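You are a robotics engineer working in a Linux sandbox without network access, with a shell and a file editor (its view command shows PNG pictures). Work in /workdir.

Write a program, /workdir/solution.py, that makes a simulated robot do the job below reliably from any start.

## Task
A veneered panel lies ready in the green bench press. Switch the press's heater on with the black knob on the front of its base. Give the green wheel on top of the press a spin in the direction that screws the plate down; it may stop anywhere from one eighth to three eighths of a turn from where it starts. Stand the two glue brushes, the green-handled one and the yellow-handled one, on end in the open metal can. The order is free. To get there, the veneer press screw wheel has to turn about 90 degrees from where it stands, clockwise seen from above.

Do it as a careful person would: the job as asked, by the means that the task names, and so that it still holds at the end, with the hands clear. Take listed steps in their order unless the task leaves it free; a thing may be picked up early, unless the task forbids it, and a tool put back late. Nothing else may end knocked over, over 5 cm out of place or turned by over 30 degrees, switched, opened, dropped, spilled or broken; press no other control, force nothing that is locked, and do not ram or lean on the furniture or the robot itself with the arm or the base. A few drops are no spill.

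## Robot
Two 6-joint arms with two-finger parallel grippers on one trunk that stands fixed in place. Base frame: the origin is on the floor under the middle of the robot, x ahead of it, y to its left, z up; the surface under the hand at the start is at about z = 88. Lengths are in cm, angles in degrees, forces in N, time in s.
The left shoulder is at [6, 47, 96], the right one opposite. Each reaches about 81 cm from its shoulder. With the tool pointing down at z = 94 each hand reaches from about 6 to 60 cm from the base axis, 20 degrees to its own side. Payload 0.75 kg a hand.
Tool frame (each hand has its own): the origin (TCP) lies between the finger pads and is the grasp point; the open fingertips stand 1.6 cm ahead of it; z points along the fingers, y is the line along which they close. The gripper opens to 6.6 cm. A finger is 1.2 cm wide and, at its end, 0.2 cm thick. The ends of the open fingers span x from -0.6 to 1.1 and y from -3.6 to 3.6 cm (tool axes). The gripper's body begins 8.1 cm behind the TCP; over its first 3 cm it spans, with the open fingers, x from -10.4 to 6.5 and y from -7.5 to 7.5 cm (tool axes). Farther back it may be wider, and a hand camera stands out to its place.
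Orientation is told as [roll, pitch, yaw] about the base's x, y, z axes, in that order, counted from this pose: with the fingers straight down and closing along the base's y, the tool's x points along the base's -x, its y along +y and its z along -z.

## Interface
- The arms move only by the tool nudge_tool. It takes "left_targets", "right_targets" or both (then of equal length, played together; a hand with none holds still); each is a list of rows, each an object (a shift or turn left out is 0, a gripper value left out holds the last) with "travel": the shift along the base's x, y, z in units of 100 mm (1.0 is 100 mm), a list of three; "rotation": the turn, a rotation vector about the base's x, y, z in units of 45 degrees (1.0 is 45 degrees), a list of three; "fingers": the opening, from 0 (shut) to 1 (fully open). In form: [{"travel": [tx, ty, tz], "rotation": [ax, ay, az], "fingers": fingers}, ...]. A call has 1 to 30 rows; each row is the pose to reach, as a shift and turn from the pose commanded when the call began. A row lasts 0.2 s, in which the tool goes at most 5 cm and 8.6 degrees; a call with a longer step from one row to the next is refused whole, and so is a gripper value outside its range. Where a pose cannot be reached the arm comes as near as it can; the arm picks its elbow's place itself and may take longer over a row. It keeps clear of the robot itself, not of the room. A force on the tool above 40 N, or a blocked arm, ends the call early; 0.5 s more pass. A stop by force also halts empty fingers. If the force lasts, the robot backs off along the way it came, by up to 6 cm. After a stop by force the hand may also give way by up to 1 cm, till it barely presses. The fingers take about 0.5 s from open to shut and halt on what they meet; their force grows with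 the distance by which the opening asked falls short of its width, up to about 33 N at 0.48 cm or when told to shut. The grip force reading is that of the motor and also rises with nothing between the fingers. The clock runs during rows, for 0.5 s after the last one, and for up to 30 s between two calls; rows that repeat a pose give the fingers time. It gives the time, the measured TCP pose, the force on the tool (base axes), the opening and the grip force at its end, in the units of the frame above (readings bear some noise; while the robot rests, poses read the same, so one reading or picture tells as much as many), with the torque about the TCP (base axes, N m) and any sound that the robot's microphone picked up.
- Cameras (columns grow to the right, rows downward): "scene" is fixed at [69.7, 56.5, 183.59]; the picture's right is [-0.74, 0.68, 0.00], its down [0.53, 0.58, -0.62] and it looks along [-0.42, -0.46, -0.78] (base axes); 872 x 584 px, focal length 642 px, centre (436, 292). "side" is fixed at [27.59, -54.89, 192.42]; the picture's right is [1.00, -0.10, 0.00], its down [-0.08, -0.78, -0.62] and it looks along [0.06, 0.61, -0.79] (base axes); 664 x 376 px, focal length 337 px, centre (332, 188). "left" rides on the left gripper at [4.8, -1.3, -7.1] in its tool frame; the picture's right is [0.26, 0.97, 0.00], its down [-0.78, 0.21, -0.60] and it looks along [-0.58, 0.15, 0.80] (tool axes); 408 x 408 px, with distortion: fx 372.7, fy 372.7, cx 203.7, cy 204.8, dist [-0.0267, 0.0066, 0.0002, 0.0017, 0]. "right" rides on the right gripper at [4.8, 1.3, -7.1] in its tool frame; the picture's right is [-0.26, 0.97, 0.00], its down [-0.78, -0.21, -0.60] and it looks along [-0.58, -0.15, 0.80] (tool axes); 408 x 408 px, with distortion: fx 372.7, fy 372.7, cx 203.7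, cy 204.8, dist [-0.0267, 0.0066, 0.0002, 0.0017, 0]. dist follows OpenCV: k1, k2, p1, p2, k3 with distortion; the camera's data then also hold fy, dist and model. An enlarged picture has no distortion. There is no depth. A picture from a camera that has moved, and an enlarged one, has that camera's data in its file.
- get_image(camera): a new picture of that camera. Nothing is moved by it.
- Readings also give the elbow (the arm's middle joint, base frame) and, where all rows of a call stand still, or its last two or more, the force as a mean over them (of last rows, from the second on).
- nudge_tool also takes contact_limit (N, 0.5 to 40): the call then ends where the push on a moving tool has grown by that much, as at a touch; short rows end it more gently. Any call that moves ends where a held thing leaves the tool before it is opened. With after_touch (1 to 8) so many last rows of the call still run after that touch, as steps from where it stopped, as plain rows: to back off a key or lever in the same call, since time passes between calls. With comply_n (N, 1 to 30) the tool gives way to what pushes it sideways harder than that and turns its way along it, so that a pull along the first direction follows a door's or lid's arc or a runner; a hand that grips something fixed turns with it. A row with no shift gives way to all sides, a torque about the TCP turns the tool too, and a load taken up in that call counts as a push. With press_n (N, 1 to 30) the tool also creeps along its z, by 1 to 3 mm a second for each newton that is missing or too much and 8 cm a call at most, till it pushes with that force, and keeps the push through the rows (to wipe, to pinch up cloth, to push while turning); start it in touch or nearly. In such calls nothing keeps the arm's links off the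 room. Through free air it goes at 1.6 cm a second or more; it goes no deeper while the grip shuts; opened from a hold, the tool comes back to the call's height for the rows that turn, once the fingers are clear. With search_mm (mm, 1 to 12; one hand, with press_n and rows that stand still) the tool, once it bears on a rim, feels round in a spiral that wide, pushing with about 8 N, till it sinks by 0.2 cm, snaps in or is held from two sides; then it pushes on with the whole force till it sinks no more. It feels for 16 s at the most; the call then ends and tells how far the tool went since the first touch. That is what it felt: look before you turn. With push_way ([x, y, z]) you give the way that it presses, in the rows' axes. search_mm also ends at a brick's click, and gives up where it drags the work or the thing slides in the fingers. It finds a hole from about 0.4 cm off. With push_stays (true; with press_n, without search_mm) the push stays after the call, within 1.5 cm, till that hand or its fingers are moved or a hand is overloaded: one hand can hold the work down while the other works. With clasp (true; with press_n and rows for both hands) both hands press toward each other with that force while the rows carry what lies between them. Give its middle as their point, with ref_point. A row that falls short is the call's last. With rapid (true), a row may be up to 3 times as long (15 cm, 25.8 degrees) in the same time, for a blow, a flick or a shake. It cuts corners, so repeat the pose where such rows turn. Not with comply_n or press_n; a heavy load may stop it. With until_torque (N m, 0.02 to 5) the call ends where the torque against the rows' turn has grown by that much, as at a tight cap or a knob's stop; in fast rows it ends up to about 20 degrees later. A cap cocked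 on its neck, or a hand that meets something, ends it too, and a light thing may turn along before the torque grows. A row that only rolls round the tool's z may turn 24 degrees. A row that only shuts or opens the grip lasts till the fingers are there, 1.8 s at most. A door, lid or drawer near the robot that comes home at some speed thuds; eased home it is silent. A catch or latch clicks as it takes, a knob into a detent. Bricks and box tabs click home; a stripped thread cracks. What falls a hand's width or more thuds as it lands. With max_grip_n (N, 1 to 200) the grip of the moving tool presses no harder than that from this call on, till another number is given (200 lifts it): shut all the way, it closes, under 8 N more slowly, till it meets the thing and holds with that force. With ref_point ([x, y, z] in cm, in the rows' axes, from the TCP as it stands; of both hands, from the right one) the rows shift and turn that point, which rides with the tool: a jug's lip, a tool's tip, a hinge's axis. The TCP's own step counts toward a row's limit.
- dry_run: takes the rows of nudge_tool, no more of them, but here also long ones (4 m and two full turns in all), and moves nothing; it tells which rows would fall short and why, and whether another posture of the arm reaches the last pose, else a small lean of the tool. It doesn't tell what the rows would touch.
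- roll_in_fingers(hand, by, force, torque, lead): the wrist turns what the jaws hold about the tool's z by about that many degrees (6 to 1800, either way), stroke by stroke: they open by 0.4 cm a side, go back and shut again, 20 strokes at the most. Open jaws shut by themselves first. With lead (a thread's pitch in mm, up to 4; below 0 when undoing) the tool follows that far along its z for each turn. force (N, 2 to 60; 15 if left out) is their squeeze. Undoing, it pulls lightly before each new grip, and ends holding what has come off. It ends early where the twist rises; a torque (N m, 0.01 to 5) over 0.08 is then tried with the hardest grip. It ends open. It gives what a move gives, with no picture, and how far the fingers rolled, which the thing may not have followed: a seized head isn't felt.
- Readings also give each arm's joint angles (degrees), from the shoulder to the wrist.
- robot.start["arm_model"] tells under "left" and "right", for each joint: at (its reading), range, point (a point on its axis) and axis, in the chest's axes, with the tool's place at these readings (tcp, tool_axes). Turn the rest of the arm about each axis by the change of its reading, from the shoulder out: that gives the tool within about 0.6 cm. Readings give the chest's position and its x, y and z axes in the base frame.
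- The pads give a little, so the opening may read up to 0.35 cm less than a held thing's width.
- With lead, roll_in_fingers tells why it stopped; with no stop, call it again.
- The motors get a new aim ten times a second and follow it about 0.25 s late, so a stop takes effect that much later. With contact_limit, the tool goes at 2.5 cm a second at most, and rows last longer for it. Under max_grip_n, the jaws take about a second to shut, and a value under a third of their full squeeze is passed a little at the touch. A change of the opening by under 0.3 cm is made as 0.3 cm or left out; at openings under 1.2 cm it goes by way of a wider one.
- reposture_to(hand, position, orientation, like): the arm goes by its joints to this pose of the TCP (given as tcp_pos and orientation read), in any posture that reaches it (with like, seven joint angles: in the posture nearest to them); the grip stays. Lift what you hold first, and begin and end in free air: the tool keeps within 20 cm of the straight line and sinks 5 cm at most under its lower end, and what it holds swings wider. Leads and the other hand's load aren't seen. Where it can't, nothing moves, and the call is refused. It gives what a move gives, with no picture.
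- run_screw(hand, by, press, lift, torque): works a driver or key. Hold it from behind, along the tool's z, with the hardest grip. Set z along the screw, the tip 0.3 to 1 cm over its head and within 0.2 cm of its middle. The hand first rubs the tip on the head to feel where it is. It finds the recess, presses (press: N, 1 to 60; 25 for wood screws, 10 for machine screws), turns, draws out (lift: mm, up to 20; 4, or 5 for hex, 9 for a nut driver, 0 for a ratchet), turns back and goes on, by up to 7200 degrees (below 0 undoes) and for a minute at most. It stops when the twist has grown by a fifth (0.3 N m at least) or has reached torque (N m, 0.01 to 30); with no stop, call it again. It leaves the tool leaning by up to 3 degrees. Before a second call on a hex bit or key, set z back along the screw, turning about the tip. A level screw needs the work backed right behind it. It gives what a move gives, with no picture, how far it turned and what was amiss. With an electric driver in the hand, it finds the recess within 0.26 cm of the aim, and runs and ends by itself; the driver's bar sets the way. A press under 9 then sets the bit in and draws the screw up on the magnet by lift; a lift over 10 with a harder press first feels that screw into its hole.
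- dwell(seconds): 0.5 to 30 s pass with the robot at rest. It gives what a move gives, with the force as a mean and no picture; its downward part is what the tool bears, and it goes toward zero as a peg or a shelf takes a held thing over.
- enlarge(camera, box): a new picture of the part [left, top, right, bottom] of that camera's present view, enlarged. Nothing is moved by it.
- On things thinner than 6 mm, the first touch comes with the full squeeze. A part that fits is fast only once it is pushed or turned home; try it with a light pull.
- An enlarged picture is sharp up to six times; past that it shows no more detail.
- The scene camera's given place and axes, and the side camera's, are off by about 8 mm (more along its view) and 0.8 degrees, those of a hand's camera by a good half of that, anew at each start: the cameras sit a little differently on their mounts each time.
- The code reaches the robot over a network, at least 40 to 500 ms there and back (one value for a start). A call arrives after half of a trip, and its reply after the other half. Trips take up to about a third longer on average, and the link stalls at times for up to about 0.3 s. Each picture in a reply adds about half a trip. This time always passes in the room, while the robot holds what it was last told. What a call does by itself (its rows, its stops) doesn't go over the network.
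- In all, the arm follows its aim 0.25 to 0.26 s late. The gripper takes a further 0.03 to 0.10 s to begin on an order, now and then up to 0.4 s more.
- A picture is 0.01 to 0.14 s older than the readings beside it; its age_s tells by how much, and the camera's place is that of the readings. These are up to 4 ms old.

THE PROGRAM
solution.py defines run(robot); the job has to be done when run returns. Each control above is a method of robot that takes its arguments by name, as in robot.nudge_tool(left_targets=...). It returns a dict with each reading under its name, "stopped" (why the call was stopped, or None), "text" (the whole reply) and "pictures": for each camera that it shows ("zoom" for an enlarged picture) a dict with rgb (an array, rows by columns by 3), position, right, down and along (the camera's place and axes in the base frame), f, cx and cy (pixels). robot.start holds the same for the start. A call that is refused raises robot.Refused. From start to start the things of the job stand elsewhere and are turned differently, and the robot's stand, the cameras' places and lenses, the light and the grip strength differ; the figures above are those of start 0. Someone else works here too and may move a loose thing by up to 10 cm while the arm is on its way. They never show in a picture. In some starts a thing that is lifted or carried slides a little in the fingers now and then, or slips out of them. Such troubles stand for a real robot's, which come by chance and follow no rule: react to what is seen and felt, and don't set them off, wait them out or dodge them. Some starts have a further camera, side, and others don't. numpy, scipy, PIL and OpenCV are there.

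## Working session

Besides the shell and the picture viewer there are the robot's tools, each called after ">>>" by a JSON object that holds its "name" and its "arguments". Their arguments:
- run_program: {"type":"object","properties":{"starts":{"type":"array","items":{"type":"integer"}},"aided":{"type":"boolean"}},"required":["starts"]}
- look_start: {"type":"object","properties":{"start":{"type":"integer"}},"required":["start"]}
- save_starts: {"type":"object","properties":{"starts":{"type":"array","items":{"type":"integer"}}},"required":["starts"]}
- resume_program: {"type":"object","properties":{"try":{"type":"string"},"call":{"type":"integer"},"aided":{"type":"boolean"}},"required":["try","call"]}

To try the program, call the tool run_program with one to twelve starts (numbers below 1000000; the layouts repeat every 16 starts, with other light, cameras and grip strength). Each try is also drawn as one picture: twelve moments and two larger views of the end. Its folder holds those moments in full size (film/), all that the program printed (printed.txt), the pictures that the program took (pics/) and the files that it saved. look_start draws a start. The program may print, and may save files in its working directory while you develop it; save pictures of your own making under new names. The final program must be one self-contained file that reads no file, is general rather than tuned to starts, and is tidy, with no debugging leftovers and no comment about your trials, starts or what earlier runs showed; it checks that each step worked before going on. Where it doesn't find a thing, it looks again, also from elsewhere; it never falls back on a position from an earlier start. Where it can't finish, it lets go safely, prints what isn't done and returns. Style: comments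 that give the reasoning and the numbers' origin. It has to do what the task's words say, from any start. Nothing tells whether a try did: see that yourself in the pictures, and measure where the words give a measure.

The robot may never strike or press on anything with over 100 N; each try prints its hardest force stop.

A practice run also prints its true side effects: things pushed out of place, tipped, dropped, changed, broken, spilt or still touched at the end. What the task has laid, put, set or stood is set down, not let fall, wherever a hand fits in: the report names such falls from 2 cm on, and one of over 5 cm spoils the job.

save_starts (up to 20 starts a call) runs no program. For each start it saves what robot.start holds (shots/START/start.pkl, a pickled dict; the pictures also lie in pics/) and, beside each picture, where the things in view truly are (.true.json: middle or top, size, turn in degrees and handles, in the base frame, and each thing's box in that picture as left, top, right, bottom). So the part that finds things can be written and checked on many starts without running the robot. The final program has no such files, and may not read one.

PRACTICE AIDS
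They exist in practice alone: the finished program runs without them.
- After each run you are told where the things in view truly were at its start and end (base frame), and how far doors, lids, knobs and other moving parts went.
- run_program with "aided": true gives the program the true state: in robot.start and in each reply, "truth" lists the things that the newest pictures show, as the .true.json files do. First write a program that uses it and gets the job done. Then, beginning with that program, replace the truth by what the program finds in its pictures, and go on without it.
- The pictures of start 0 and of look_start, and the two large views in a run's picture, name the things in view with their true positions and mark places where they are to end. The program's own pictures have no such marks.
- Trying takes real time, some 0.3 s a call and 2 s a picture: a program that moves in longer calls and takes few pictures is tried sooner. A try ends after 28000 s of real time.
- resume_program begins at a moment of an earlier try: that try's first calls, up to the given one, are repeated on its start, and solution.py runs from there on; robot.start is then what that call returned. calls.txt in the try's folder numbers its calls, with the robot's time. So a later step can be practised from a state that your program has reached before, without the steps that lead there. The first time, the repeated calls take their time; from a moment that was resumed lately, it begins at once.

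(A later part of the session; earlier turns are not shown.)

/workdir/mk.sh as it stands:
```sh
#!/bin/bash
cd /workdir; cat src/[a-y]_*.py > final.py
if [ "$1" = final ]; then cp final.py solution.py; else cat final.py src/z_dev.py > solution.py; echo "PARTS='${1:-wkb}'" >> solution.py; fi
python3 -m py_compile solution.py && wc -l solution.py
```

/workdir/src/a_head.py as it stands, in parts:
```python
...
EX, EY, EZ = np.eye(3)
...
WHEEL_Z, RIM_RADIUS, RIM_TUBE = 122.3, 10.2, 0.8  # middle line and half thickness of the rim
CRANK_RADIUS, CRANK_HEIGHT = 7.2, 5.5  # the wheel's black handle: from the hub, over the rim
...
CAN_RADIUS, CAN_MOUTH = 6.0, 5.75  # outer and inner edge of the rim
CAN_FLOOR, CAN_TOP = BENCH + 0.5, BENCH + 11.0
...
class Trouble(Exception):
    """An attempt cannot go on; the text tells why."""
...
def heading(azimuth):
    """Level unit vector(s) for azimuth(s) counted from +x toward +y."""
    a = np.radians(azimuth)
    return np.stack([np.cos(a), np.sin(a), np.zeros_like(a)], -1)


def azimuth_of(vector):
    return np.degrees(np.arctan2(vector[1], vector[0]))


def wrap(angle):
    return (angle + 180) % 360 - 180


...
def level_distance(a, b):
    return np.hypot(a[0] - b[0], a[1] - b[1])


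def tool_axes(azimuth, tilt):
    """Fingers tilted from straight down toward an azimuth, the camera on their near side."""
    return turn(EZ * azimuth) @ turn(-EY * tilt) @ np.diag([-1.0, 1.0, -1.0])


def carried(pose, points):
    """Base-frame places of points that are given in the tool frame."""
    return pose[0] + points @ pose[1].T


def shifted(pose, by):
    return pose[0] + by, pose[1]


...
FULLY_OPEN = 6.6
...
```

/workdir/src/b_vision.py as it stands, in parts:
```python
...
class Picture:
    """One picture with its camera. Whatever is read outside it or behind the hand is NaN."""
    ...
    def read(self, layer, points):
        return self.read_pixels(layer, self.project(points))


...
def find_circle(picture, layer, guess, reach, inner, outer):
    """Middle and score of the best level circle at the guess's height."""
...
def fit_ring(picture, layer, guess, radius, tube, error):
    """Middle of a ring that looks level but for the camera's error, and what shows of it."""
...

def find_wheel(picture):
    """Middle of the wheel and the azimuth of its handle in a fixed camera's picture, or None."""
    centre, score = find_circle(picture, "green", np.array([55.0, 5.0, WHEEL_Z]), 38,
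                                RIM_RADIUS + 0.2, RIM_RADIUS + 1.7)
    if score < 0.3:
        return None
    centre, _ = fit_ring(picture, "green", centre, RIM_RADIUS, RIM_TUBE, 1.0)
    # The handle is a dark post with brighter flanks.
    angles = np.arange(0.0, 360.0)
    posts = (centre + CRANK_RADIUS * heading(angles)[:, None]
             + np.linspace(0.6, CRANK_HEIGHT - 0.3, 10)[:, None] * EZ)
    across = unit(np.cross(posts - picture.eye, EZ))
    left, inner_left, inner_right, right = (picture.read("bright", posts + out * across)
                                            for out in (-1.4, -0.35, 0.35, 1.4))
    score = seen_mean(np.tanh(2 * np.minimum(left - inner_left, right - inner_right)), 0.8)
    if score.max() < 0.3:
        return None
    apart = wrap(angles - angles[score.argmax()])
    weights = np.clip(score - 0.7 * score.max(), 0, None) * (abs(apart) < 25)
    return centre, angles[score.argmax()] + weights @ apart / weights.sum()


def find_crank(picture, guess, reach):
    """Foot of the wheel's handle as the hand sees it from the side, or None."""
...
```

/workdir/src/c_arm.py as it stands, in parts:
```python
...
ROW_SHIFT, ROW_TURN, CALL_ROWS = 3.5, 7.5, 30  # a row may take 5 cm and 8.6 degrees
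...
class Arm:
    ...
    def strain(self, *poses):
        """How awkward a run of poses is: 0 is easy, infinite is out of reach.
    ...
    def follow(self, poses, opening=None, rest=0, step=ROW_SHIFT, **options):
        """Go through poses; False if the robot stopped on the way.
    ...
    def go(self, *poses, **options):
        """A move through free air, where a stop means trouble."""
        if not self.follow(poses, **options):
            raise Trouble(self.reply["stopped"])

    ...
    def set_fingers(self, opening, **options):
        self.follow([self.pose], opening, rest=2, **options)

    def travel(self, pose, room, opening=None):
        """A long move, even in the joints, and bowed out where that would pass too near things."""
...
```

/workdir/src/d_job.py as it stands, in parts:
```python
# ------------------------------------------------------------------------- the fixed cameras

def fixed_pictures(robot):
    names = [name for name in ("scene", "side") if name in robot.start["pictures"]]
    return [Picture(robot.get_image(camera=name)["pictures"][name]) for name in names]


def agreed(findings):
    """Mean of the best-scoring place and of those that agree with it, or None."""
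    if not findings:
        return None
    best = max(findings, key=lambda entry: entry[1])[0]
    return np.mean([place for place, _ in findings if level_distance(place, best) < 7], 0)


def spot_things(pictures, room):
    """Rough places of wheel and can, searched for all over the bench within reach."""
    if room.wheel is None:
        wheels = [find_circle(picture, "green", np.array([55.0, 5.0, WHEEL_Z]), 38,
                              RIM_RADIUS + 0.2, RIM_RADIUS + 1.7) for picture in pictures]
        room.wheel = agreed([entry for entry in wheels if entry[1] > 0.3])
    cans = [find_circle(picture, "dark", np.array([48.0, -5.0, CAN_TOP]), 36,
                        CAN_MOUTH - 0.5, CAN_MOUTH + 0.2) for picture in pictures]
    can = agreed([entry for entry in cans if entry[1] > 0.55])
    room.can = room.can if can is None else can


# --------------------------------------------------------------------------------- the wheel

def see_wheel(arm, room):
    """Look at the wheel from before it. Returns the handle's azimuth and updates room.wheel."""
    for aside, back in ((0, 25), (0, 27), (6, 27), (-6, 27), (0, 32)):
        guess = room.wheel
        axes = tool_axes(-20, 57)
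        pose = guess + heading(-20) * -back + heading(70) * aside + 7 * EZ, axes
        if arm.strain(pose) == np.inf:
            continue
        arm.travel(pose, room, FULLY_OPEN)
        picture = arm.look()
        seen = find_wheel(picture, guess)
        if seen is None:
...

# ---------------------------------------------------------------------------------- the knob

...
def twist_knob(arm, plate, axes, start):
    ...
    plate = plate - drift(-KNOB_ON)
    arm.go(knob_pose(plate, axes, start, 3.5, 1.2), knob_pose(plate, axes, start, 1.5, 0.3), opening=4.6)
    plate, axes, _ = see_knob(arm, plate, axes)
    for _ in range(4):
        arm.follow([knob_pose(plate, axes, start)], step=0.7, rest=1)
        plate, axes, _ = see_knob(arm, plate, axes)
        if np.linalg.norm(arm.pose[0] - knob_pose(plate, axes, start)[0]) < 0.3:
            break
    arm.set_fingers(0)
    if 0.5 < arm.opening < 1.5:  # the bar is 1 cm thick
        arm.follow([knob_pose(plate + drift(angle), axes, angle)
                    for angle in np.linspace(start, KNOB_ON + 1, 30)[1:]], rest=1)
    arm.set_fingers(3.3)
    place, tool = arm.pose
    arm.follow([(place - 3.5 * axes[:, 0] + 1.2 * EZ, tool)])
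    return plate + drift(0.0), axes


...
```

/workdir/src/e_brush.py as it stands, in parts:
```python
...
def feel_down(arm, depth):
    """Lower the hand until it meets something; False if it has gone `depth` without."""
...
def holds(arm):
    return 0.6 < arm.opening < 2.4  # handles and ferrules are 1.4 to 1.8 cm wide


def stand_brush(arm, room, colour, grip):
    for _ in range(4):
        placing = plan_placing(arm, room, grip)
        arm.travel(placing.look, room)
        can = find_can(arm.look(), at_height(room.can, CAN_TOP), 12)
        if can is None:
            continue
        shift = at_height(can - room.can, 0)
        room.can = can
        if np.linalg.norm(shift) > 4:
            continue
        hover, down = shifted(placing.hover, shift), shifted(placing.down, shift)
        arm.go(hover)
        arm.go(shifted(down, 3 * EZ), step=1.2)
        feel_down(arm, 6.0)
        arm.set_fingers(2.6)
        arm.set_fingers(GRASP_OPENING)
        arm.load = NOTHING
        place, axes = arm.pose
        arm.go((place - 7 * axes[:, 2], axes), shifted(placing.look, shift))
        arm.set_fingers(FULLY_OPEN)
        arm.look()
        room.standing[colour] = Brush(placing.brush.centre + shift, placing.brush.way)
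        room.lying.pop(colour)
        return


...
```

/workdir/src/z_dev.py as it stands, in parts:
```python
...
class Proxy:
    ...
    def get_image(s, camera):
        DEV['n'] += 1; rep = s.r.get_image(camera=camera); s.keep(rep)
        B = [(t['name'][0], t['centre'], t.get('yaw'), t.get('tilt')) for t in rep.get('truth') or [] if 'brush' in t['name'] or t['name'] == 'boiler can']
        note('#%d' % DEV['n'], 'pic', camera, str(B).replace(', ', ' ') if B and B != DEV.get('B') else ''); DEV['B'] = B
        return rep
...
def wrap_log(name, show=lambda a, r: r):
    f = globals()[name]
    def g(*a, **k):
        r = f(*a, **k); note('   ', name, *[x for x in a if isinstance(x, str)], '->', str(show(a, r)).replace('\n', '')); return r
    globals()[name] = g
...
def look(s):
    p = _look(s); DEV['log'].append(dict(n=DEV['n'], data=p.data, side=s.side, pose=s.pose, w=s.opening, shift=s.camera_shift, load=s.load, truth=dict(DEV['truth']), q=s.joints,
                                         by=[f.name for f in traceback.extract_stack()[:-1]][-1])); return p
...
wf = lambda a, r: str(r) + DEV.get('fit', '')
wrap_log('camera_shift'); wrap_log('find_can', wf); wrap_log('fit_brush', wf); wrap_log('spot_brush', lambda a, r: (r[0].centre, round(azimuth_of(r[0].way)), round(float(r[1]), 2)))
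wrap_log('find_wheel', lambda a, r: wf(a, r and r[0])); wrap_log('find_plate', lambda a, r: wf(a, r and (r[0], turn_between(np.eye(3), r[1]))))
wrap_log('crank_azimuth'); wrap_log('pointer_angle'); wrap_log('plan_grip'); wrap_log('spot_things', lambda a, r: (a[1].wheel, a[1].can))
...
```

View /workdir/start0/pics/000_scene.png

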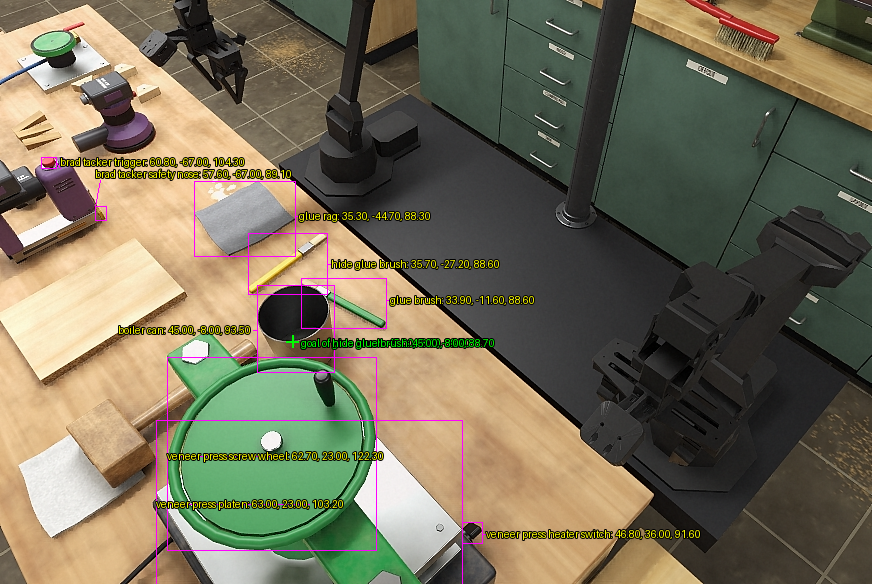

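```bash
cd /workdir && python3 - <<'EOF'
s=open('src/d_job.py').read()
a=s.index('# ------------------------------------------------------------------------- the fixed cameras')
b=s.index('# ---------------------------------------------------------------------------------- the knob')
new='''# ------------------------------------------------------------------------- the fixed cameras

def fixed_pictures(robot):
    names = [name for name in ("scene", "side") if name in robot.start["pictures"]]
    return [Picture(robot.get_image(camera=name)["pictures"][name]) for name in names]


def agreed(findings, least_score):
    """Mean of the best-scoring place and of those that agree with it, or None."""
    best, best_score = max(findings, key=lambda entry: entry[1])
    if best_score < least_score:
        return None
    return np.mean([place for place, score in findings
                    if score >= least_score and level_distance(place, best) < 7], 0)


def spot_things(pictures, room):
    """Rough places of wheel and can, searched for all over the bench within reach."""
    if room.wheel is None:
        room.wheel = agreed([spot_wheel(picture) for picture in pictures], 0.3)
    can = agreed([find_circle(picture, "dark", np.array([48.0, -5.0, CAN_TOP]), 36,
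                              CAN_MOUTH - 0.5, CAN_MOUTH + 0.2) for picture in pictures], 0.55)
    room.can = room.can if can is None else can


# --------------------------------------------------------------------------------- the wheel

def crank_azimuths(arm, room):
    """Azimuth of the wheel's handle in each fixed camera; NaN where that does not show it."""
    for _ in range(3):
        azimuths = np.array([crank_azimuth(picture) for picture in fixed_pictures(arm.robot)])
        if not np.isnan(azimuths).all():
            return azimuths
        arm.travel(arm.home, room, FULLY_OPEN)  # the hand may have hidden it
    raise Trouble("the wheel's handle is not seen")


def crank_pose(foot, dip, yaw, back=0.0):
    """The nearly level pose with the handle between the pads, or one on the way to that.

    The camera is under the fingers here, so it has to dip more from afar to see the handle.
    """
    axes = tool_axes(yaw, 90 - dip - min(1.3 * back, 30 - dip))
    return foot + (3.8 + 0.25 * back) * EZ - back * heading(yaw) - axes @ [0.3, 0, 0.3], axes


def crank_arc(foot, start, by):
    """Places of the handle's foot, 3 degrees apart, as the wheel turns clockwise."""
    return foot + CRANK_RADIUS * (heading(start - np.arange(0, by, 3.0)) - heading(start))


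def plan_crank(arm, arc):
    """The tool's dip and yaw that reach the most of an arc with the least strain."""
    options = []
    for dip in (15, 10, 5):
        for yaw in (-20, -30, -10):
            poses = [crank_pose(foot, dip, yaw) for foot in arc]
            while len(poses) > 1 and arm.strain(*poses) == np.inf:
                poses.pop()
            options.append((arm.strain(*poses) + abs(yaw + 20) / 10 + 0.6 * (len(arc) - len(poses)),
                            dip, yaw, len(poses)))
    cost, dip, yaw, count = min(options)
    if cost == np.inf:
        raise Trouble("the wheel's handle is out of reach")
    return dip, yaw, count


def crank_stroke(arm, room, start, by):
    """Take the handle lightly, so that it can turn in the fingers, and lead it clockwise."""
    foot = room.wheel + CRANK_RADIUS * heading(start)
    dip, yaw, _ = plan_crank(arm, crank_arc(foot, start, by))
    for aside, back in ((0, 13), (0, 17), (5, 15), (-5, 15)):
        guess = foot + aside * heading(yaw + 90)
        arm.travel(crank_pose(guess, dip, yaw, back), room, FULLY_OPEN)
        seen = find_crank(arm.look(), guess, 4.5)
        if seen is not None:
            break
    else:
        raise Trouble("the hand does not see the wheel's handle")
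    arm.go(crank_pose(seen, dip, yaw, 6), rest=1)
    foot = find_crank(arm.look(), seen, 2.4)
    if foot is not None:
        arc = crank_arc(foot, start, by)
        poses = [crank_pose(place, dip, yaw) for place in arc]
        while len(poses) > 1 and arm.strain(*poses) == np.inf:
            poses.pop()
        if arm.follow([shifted(poses[0], 0.4 * EZ)], step=1.5):  # reaching out, the arm sags by that
            arm.set_fingers(0, max_grip_n=10)
            if 1.0 < arm.opening < 2.5:  # the handle is 1.8 cm thick
                arm.follow(poses[1:])
            arm.set_fingers(FULLY_OPEN, max_grip_n=200)
        seen = carried(arm.pose, np.array([0.3, 0, 0.3])) - 3.8 * EZ
    arm.follow([crank_pose(seen, dip, yaw, back) for back in (6, 15)])


def turn_wheel(arm, room):
    first = crank_azimuths(arm, room)
    start = azimuth_of(np.nansum(heading(first), 0))
    turned = 0.0
    for _ in range(4):
        crank_stroke(arm, room, start - turned, 90 - turned)
        # A camera's own error is the same before and after, and drops out of the difference.
        now = crank_azimuths(arm, room)
        changes = wrap(first - now)
        turned = np.nanmean(wrap(start - now) if np.isnan(changes).all() else changes)
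        if turned > 65:
            break
    # The task allows 45 to 135 degrees; 8 are left for the error of the two measurements.
    if not 53 < turned < 127:
        raise Trouble(f"the wheel has turned by {turned:.0f} degrees")


'''
s=s[:a]+new+s[b:]
s=s.replace('''            options.append((arm.strain(*poses) + abs(yaw + 20) / 10 + 0.6 * (len(arc) - len(poses)),
                            dip, yaw, len(poses)))
    cost, dip, yaw, count = min(options)''','''            options.append((arm.strain(*poses) + abs(yaw + 20) / 10 + 0.6 * (len(arc) - len(poses)),
                            dip, yaw))
    cost, dip, yaw = min(options)''').replace('return dip, yaw, count','return dip, yaw').replace('dip, yaw, _ = plan_crank','dip, yaw = plan_crank')
s=s.replace('''def plan_crank(arm, arc):''','''def crank_poses(arm, arc, dip, yaw):
    """The poses along an arc, as far as the arm reaches them."""
    poses = [crank_pose(foot, dip, yaw) for foot in arc]
    while len(poses) > 1 and arm.strain(*poses) == np.inf:
        poses.pop()
    return poses


def plan_crank(arm, arc):''').replace('''            poses = [crank_pose(foot, dip, yaw) for foot in arc]
            while len(poses) > 1 and arm.strain(*poses) == np.inf:
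                poses.pop()
            options''','''            poses = crank_poses(arm, arc, dip, yaw)
            options''').replace('''        arc = crank_arc(foot, start, by)
        poses = [crank_pose(place, dip, yaw) for place in arc]
        while len(poses) > 1 and arm.strain(*poses) == np.inf:
            poses.pop()
''','''        poses = crank_poses(arm, crank_arc(foot, start, by), dip, yaw)
''')
open('src/d_job.py','w').write(s)

s=open('src/b_vision.py').read()
a=s.index('def find_wheel(picture):'); b=s.index('    # The handle is a dark post')
s=s[:a]+'''def spot_wheel(picture):
    """Middle and score of the best green disc of the wheel's size, anywhere within reach."""
    return find_circle(picture, "green", np.array([55.0, 5.0, WHEEL_Z]), 38,
                       RIM_RADIUS + 0.2, RIM_RADIUS + 1.7)


def crank_azimuth(picture):
    """Azimuth of the wheel's handle about its hub in a fixed camera's picture, or NaN."""
    centre, score = spot_wheel(picture)
    if score < 0.3:
        return np.nan
    centre, _ = fit_ring(picture, "green", centre, RIM_RADIUS, RIM_TUBE, 1.0)
'''+s[b:]
s=s.replace('''    if score.max() < 0.3:
        return None
    apart''','''    if score.max() < 0.3:
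        return np.nan
    apart''').replace('return centre, angles[score.argmax()] + weights','return angles[score.argmax()] + weights')
open('src/b_vision.py','w').write(s)
s=open('src/z_dev.py').read()
s=s.replace("wrap_log('find_wheel', lambda a, r: wf(a, r and r[0]));","wrap_log('find_crank', wf); wrap_log('plan_crank');")
open('src/z_dev.py','w').write(s)
EOF
./mk.sh wk
```

```text
1189 solution.py
```

>>> {"name": "run_program", "arguments": {"starts": [2,15,5], "aided": true}}

```text
start 2: the program ran to its end; ended at 63 s after 38 calls; force stops 0; side effects: none; picture: runs/013_start2/film.png
truly, at the start (base frame, cm): veneer press heater switch middle [56.8, 36.0, 91.6], turned to -0.0 degrees (shut 0.0, open 90.0); veneer press screw wheel middle [72.7, 23.0, 122.3], turned to 0.0 degrees (shut 0.0, open 1800.0); glue brush middle [49.5, -16.2, 88.6], turned 153.0 degrees; boiler can middle [47.4, -0.9, 93.5], turned -84.0 degrees; hide glue brush middle [53.1, -27.0, 88.6], turned 178.0 degrees; glue rag middle [45.3, -44.7, 88.3], its own corners [[36.9, -52.5, 88.4], [52.6, -53.0, 88.3], [53.4, -37.3, 88.3], [37.7, -36.8, 88.4]], 100% lying open
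truly, at the end (base frame, cm): veneer press heater switch middle [56.8, 36.0, 91.6], turned to 90.0 degrees (shut 0.0, open 90.0); veneer press screw wheel middle [72.9, 23.3, 122.3], turned to 77.8 degrees (shut 0.0, open 1800.0); glue brush middle [49.5, -16.2, 88.6], turned 153.0 degrees; boiler can middle [47.4, -0.9, 93.5], turned -84.0 degrees; hide glue brush middle [53.1, -27.0, 88.6], turned 178.0 degrees; glue rag middle [45.3, -44.7, 88.3], its own corners [[36.9, -52.5, 88.4], [52.6, -53.0, 88.3], [53.4, -37.3, 88.3], [37.7, -36.8, 88.4]], 100% lying open
truly, parts that move: veneer press heater switch turns from 0 (shut) to 90 (open) degrees: -0 at the start, -0 to 90 on the way, 90 at the end; veneer press screw wheel turns from 0 (shut) to 1800 (open) degrees: 0 at the start, 0 to 77.8 on the way, 77.8 at the end; veneer press platen slides from 0 (shut) to 40 (open) mm: 0 at the start, 0 to 1.7 on the way, 1.7 at the end; glide drawer slides from 0 (shut) to 306 (open) mm: 0 at the start, 0 to 0 on the way, 0 at the end

start 15: the program ran to its end; ended at 57 s after 44 calls; force stops 0; side effects: none; picture: runs/013_start15/film.png
truly, at the start (base frame, cm): veneer press heater switch middle [46.8, 31.0, 91.6], turned to -0.0 degrees (shut 0.0, open 90.0); veneer press screw wheel middle [62.7, 18.0, 122.3], turned to 0.0 degrees (shut 0.0, open 1800.0); glue brush middle [31.6, -23.4, 88.6], turned -161.0 degrees; boiler can middle [34.0, -9.9, 93.5], turned 109.0 degrees; hide glue brush middle [37.2, -33.6, 88.6], turned 11.0 degrees; glue rag middle [35.3, -49.7, 88.3], its own corners [[26.9, -57.5, 88.4], [42.6, -58.0, 88.3], [43.4, -42.3, 88.3], [27.7, -41.8, 88.4]], 100% lying open; brad tacker trigger middle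 [60.8, -72.0, 104.3], slid to -0.0 (shut 0.0, open 0.4); tack cloth middle [36.2, 68.3, 80.3], its own corners [[28.6, 58.9, 80.4], [45.2, 60.7, 80.4], [43.6, 77.3, 80.3], [27.0, 75.5, 80.4]], 100% lying open
truly, at the end (base frame, cm): veneer press heater switch middle [46.8, 31.0, 91.6], turned to 90.0 degrees (shut 0.0, open 90.0); veneer press screw wheel middle [63.0, 18.3, 122.3], turned to 83.5 degrees (shut 0.0, open 1800.0); glue brush middle [31.6, -23.4, 88.6], turned -161.0 degrees; boiler can middle [34.0, -9.9, 93.5], turned 109.0 degrees; hide glue brush middle [37.2, -33.6, 88.6], turned 11.0 degrees; glue rag middle [35.3, -49.7, 88.3], its own corners [[26.9, -57.5, 88.4], [42.6, -58.0, 88.3], [43.4, -42.3, 88.3], [27.7, -41.8, 88.4]], 100% lying open; brad tacker trigger middle [60.8, -72.0, 104.3], slid to -0.0 (shut 0.0, open 0.4); tack cloth middle [36.2, 68.3, 80.3], its own corners [[28.6, 58.9, 80.4], [45.2, 60.7, 80.4], [43.6, 77.3, 80.3], [27.0, 75.5, 80.4]], 100% lying open
truly, parts that move: veneer press heater switch turns from 0 (shut) to 90 (open) degrees: -0 at the start, -0 to 90 on the way, 90 at the end; veneer press screw wheel turns from 0 (shut) to 1800 (open) degrees: 0 at the start, 0 to 83.5 on the way, 83.5 at the end; brad tacker trigger slides from 0 (shut) to 4 (open) mm: -0 at the start, -0 to -0 on the way, -0 at the end; veneer press platen slides from 0 (shut) to 40 (open) mm: 0 at the start, 0 to 1.9 on the way, 1.9 at the end

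start 5: the program ran to its end; ended at 58 s after 42 calls; force stops 0; side effects: none; picture: runs/013_start5/film.png
truly, at the start (base frame, cm): veneer press heater switch middle [51.8, 41.0, 91.6], turned to -0.0 degrees (shut 0.0, open 90.0); veneer press screw wheel middle [67.7, 28.0, 122.3], turned to 0.0 degrees (shut 0.0, open 1800.0); glue brush middle [45.0, -15.2, 88.6], turned -28.0 degrees; boiler can middle [43.2, 2.0, 93.5], turned -173.0 degrees; hide glue brush middle [52.2, -32.2, 88.6], turned -93.0 degrees; glue rag middle [40.3, -39.7, 88.3], its own corners [[31.9, -47.5, 88.4], [47.6, -48.0, 88.3], [48.4, -32.3, 88.3], [32.7, -31.8, 88.4]], 100% lying open; brad tacker trigger middle [65.8, -62.0, 104.3], slid to -0.0 (shut 0.0, open 0.4); sander battery middle [46.0, -83.0, 101.0], turned -90.0 degrees; veneer press platen middle [68.0, 28.0, 103.2], slid to 0.0 (shut 0.0, open 4.0); brad tacker safety nose middle [62.6, -62.0, 89.1], slid to -0.0 (shut 0.0, open 0.4)
truly, at the end (base frame, cm): veneer press heater switch middle [51.8, 41.0, 91.6], turned to 89.3 degrees (shut 0.0, open 90.0); veneer press screw wheel middle [67.9, 28.3, 122.3], turned to 78.8 degrees (shut 0.0, open 1800.0); glue brush middle [45.0, -15.2, 88.6], turned -28.0 degrees; boiler can middle [43.2, 2.0, 93.5], turned -173.0 degrees; hide glue brush middle [52.2, -32.2, 88.6], turned -93.0 degrees; glue rag middle [40.3, -39.7, 88.3], its own corners [[31.9, -47.5, 88.4], [47.6, -48.0, 88.3], [48.4, -32.3, 88.3], [32.7, -31.8, 88.4]], 100% lying open; brad tacker trigger middle [65.8, -62.0, 104.3], slid to -0.0 (shut 0.0, open 0.4); sander battery middle [46.0, -83.0, 101.0], turned -90.0 degrees; veneer press platen middle [68.0, 28.0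, 103.0], slid to 0.18 (shut 0.0, open 4.0); brad tacker safety nose middle [62.6, -62.0, 89.1], slid to -0.0 (shut 0.0, open 0.4)
truly, parts that move: veneer press heater switch turns from 0 (shut) to 90 (open) degrees: -0 at the start, -0 to 89.3 on the way, 89.3 at the end; veneer press screw wheel turns from 0 (shut) to 1800 (open) degrees: 0 at the start, 0 to 78.8 on the way, 78.8 at the end; brad tacker trigger slides from 0 (shut) to 4 (open) mm: -0 at the start, -0 to -0 on the way, -0 at the end; veneer press platen slides from 0 (shut) to 40 (open) mm: 0 at the start, 0 to 1.8 on the way, 1.8 at the end; brad tacker safety nose slides from 0 (shut) to 4 (open) mm: -0 at the start, -0 to -0 on the way, -0 at the end
```

```bash
cd /workdir && cut -c1-210 runs/013_start2/trace.txt; ls runs/013_start2
```

```text
  camera_shift -> [-0.16 -0.41 -0.34]
  camera_shift -> [ 0.05 -0.19 0.12]
#1 pic scene [('g' [49.5 -16.2 88.6] 153.0 0) ('b' [47.4 -0.9 93.5] -84.0 0) ('h' [53.1 -27.0 88.6] 178.0 0)]
#2 pic side 
  spot_things -> (([ 74.13, 24.2 , 122.3 ]), ([47.75, -0.85, 99. ]))
#3 pic scene 
#4 pic side 
  crank_azimuth -> 177.60947188231538
  crank_azimuth -> 180.94156972618532
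  plan_crank -> (5, -20)
#5 travel l t6 n12 p [ 54.57 28.86 129.19] F [-9 3 -6] w 6.59 q [21 -1 70 -2 44 1] 
#6 pic left 
  camera_shift -> [-0.22 -0.42 -0.28]
  find_crank -> [ 66.59 22.81 122.69]| x [-0.57] on 28/30
#7 crank_stroke l t8 n4 p [ 60.88 24.85 128.15] F [-14  6 -6] w 6.59 q [23 9 65 -5 28 5] 
#8 pic left 
  camera_shift -> [-0.27 -0.42 -0.3 ]
  find_crank -> [ 65.99 23.25 122.81]| x [-0.59] on 26/26
#9 crank_stroke l t10 n4 p [ 65.55 23.19 127.04] F [-19  9 -9] w 6.59 q [23 18 60 -9 18 8] 
#10 set_fingers l t15 n3 p [ 65.78 23.43 127.18] F [-17  9 -2] w 1.51 q [22 18 59 -9 18 9] {'max_grip_n': 10} 
#11 crank_stroke l t21 n29 p [ 72.51 30.18 127.21] F [-32  4 -9] w 1.28 q [ 12 31 39 21 26 -20] 
#12 set_fingers l t24 n3 p [ 72.51 30.16 127.24] F [15 -2 10] w 6.59 q [ 12 31 39 21 26 -20] {'max_grip_n': 200} 
#13 crank_stroke l t26 n5 p [ 59.71 35.1 130.06] F [21 -4 16] w 6.59 q [ 9  9 53 13 54 -12] 
#14 pic scene 
#15 pic side 
  crank_azimuth -> 105.28513159217242
  crank_azimuth -> 101.79706768957723
#16 travel l t30 n12 p [47.7 37.63 98.16] F [16 -5 1] w 6.59 q [ 19 -5 120 -27 29 38] 
#17 pic left 
  find_plate -> (([57.48, 36.12, 91.74]), ([-1. , 0.35, 0.41]))| x [-1.  0.35 0.41] on 92/96
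#18 switch_heater l t32 n2 p [50.  36.24 95.36] F [-13  4  0] w 6.59 q [ 19  2 118 -29 24 43] 
#19 pic left 
  find_plate -> (([57.56, 36.17, 91.7 ]), ([-0.97, 0.23, 0.62]))| x [ 0.03 -0.11 0.21] on 95/96
  pointer_angle -> -53.470479802272365
#20 twist_knob l t34 n7 p [52.1 35.55 93.68] F [-12  9  2] w 6.59 q [ 33 19 106 -68 58 58] 
#21 pic left 
  find_plate -> (([57.35, 36.24, 91.1 ]), ([-0.79, 0.9 , 0.71]))| x [0.18 0.67 0.09] on 84/84
  pointer_angle -> -53.1553112872235
#22 twist_knob l t37 n6 p [51.8 35.84 92.23] F [15 -7 -4] w 6.59 q [ 19  9 115 -33 24 47] 
#23 pic left 
  find_plate -> (([57.59, 36.19, 91.59]), ([-0.95, 0.06, 0.7 ]))| x [-0.16 -0.84 -0. ] on 96/96
  pointer_angle -> -51.808345900915576
#24 twist_knob l t39 n7 p [51.95 36.71 95.09] F [ 2 -2 7] w 6.59 q [ -1  7 123 95 33 -61] 
#25 pic left 
  find_plate -> (([57.81, 36.98, 91.73]), ([-0.09, 0.27, 1.5 ]))| x [0.85 0.23 0.8 ] on 85/88
  pointer_angle -> -50.99567192865112
#26 twist_knob l t41 n2 p [53.49 37.44 92.07] F [-13 -1  4] w 4.60 q [ -2 14 120 94 33 -62] 
#27 pic left 
  find_plate -> (([57.91, 36.96, 91.69]), ([-0.06, 0.18, 1.57]))| x [ 0.04 -0.09 0.07] on 78/78
  pointer_angle -> -48.568627715873866
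#28 twist_knob l t43 n5 p [55.71 37.56 92.43] F [-13  0  2] w 4.60 q [ -2 16 115 91 33 -59] 
#29 pic left 
  find_plate -> (([57.95, 36.89, 91.72]), ([-0.12, 0.3 , 1.45]))| x [-0.06 0.12 -0.12] on 63/67
  pointer_angle -> -49.476335016045205
#30 set_fingers l t45 n3 p [55.81 37.56 92.53] F [-11 -1  4] w 0.99 q [ -2 16 115 92 33 -59] 
#31 twist_knob l t52 n30 p [55.41 35.51 92.01] F [-13  8  5] w 1.01 q [ 31 26 99 -70 59 57]  heard: click
#32 set_fingers l t54 n3 p [55.4 35.51 92.01] F [ 2 -2 0] w 3.30 q [ 31 26 99 -70 59 57] 
#33 twist_knob l t55 n2 p [52.14 35.58 91.68] F [14 -7 -6] w 3.30 q [ 34 23 105 -70 60 58] 
#34 switch_heater l t57 n7 p [50.87 35.86 94.74] F [16 -7 -2] w 6.59 q [ 20  5 115 -32 27 47] 
#35 pic left 
  find_plate -> (([57.52, 36.15, 91.62]), ([-1. , 0.33, 0.63]))| x [-0.88 0.01 -0.81] on 94/96
  pointer_angle -> 49.55871024029922
#36 switch_heater l t59 n3 p [ 45.7  36.1 103.18] F [14 -5 2] w 6.59 q [ 22 -11 117 -22 38 36] 
#37 travel l t62 n9 p [ 30.15 46.85 116.03] F [ 0 0 -9] w 6.59 q [ 0 -18 90  0 110  1] 
#38 travel r t63 n1 p [ 30.02 -46.99 115.81] F [0 0 0] w 6.59 q [ 0 -19 91  0 109  0] 
calls.txt
film
film.png
fit004.jpg
fit006.jpg
fit008.jpg
fit015.jpg
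fit017.jpg
fit019.jpg
fit021.jpg
fit023.jpg
fit025.jpg
fit027.jpg
fit029.jpg
fit035.jpg
log.pkl
pics
printed.txt
solution.py
trace.txt
```

```bash
cd /workdir && grep -h -E "crank|pointer" runs/013_start15/trace.txt runs/013_start5/trace.txt | cut -c1-170
```

```text
  crank_azimuth -> 175.08292952833168
  crank_azimuth -> 176.20425804621362
  plan_crank -> (15, -20)
  find_crank -> [ 57.07 17.96 122.91]| x [0.06] on 29/30
#7 crank_stroke l t6 n4 p [ 51.06 20.2 128.3 ] F [-14  8 -12] w 6.61 q [ 36  1 70 -21 46 22] 
  find_crank -> [ 56.16 17.72 122.88]| x [0.41] on 27/27
#9 crank_stroke l t8 n4 p [ 55.91 17.54 127.33] F [-14 10 -11] w 6.61 q [ 36  8 67 -27 34 27] 
#11 crank_stroke l t20 n29 p [ 63.25 24.16 127. ] F [-18  5 -3] w 1.29 q [22 15 57 -4 32 4] 
#13 crank_stroke l t24 n5 p [ 50.57 29.46 129.91] F [12 -4 9] w 6.61 q [22 -3 66 -3 59 3] 
  crank_azimuth -> 98.12143680146258
  crank_azimuth -> 98.38197376103663
  pointer_angle -> -53.582374675953666
  pointer_angle -> -52.27488657749838
  pointer_angle -> -53.13255837516763
  pointer_angle -> -52.54518400498361
  pointer_angle -> -52.58845132177987
  pointer_angle -> -52.95154181396525
  pointer_angle -> -53.03549690669524
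  pointer_angle -> -53.297425542627664
  pointer_angle -> -50.01863935174527
  pointer_angle -> 49.71978319192359
  crank_azimuth -> 184.64309373828115
  crank_azimuth -> 179.2192612492906
  plan_crank -> (15, -20)
  find_crank -> [ 61.68 27.64 121.76]| x [-0.26] on 27/30
#7 crank_stroke l t6 n4 p [ 55.8  29.41 127.56] F [-9 2 -5] w 6.59 q [19 0 73 2 40 -2] 
  find_crank -> [ 61.24 28.36 122.15]| x [0.74] on 29/30
#9 crank_stroke l t8 n4 p [ 61.1  28.38 126.47] F [-13  4 -6] w 6.59 q [18 7 70 4 29 -4] 
#11 crank_stroke l t19 n29 p [ 67.46 35.25 126.59] F [-22  0 -7] w 1.40 q [ 6 18 54 25 36 -24] 
#13 crank_stroke l t23 n5 p [ 54.79 40.84 129.35] F [16 -2 12] w 6.59 q [ 1  0 63 18 60 -19] 
  crank_azimuth -> 98.99140925078345
  crank_azimuth -> 101.59048750934234
  pointer_angle -> -52.68580103432353
  pointer_angle -> -51.04434184843977
  pointer_angle -> -51.65741553274418
  pointer_angle -> -50.07954721209077
  pointer_angle -> -47.83502668198782
  pointer_angle -> -49.116591939001424
  pointer_angle -> -49.071182167598444
  pointer_angle -> -47.48633240252125
  pointer_angle -> 48.196019366815385
```

```bash
cd /workdir && python3 - <<'EOF'
s=open('src/d_job.py').read()
s=s.replace('''    """Places of the handle's foot, 3 degrees apart, as the wheel turns clockwise."""
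    return foot + CRANK_RADIUS * (heading(start - np.arange(0, by, 3.0)) - heading(start))''','''    """Places of the handle's foot as the wheel turns clockwise; the arm trails by 7 degrees."""
    return foot + CRANK_RADIUS * (heading(start - np.linspace(0, by + 7, CALL_ROWS)) - heading(start))''')
open('src/d_job.py','w').write(s)
s=open('src/e_brush.py').read()
s=s.replace('''    arm.set_fingers(0)
    if not holds(arm):''','''    arm.set_fingers(0)
    arm.look()
    if not holds(arm):''')
s=s.replace('''        feel_down(arm, 6.0)
        arm.set_fingers(2.6)''','''        feel_down(arm, 6.0)
        arm.look()
        arm.set_fingers(2.6)
        arm.look()''')
open('src/e_brush.py','w').write(s)
EOF
./mk.sh b
```

```text
1192 solution.py
```

>>> {"name": "run_program", "arguments": {"starts": [0], "aided": true}}

```text
start 0: the program ran to its end; ended at 112 s after 82 calls; force stops 0; side effects: hide brush is still touched; picture: runs/014_start0/film.png
truly, at the start (base frame, cm): veneer press heater switch middle [46.8, 36.0, 91.6], turned to -0.0 degrees (shut 0.0, open 90.0); veneer press screw wheel middle [62.7, 23.0, 122.3], turned to 0.0 degrees (shut 0.0, open 1800.0); glue brush middle [33.9, -11.6, 88.6], turned 105.0 degrees; boiler can middle [45.0, -8.0, 93.5], turned 0.0 degrees; hide glue brush middle [35.7, -27.2, 88.6], turned 7.0 degrees; glue rag middle [35.3, -44.7, 88.3], its own corners [[26.9, -52.5, 88.4], [42.6, -53.0, 88.3], [43.4, -37.3, 88.3], [27.7, -36.8, 88.4]], 100% lying open; brad tacker trigger middle [60.8, -67.0, 104.3], slid to -0.0 (shut 0.0, open 0.4); veneer press platen middle [63.0, 23.0, 103.2], slid to 0.0 (shut 0.0, open 4.0); brad tacker safety nose middle [57.6, -67.0, 89.1], slid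 to -0.0 (shut 0.0, open 0.4); tack cloth middle [36.2, 73.3, 80.3], its own corners [[28.6, 63.9, 80.4], [45.2, 65.7, 80.4], [43.6, 82.3, 80.3], [27.0, 80.5, 80.4]], 100% lying open
truly, at the end (base frame, cm): veneer press heater switch middle [46.8, 36.0, 91.6], turned to -0.0 degrees (shut 0.0, open 90.0); veneer press screw wheel middle [62.7, 23.0, 122.3], turned to 0.0 degrees (shut 0.0, open 1800.0); glue brush middle [43.9, -5.3, 96.5], turned -34.0 degrees; boiler can middle [45.0, -8.0, 93.5], turned 0.0 degrees; hide glue brush middle [35.0, -46.3, 111.7], turned 4.0 degrees; glue rag middle [35.3, -44.7, 88.3], its own corners [[26.9, -52.5, 88.4], [42.6, -53.0, 88.3], [43.4, -37.3, 88.3], [27.7, -36.8, 88.4]], 100% lying open; brad tacker trigger middle [60.8, -67.0, 104.3], slid to -0.0 (shut 0.0, open 0.4); veneer press platen middle [63.0, 23.0, 103.2], slid to 0.0 (shut 0.0, open 4.0); brad tacker safety nose middle [57.6, -67.0, 89.1], slid to -0.0 (shut 0.0, open 0.4); tack cloth middle [36.2, 73.3, 80.3], its own corners [[28.6, 63.9, 80.4], [45.2, 65.7, 80.4], [43.6, 82.3, 80.3], [27.0, 80.5, 80.4]], 100% lying open
truly, parts that move: veneer press heater switch turns from 0 (shut) to 90 (open) degrees: -0 at the start, -0 to -0 on the way, -0 at the end; veneer press screw wheel turns from 0 (shut) to 1800 (open) degrees: 0 at the start, 0 to 0 on the way, 0 at the end; brad tacker trigger slides from 0 (shut) to 4 (open) mm: -0 at the start, -0 to -0 on the way, -0 at the end; veneer press platen slides from 0 (shut) to 40 (open) mm: 0 at the start, 0 to 0 on the way, 0 at the end; brad tacker safety nose slides from 0 (shut) to 4 (open) mm: -0 at the start, -0 to -0 on the way, -0 at the end
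```

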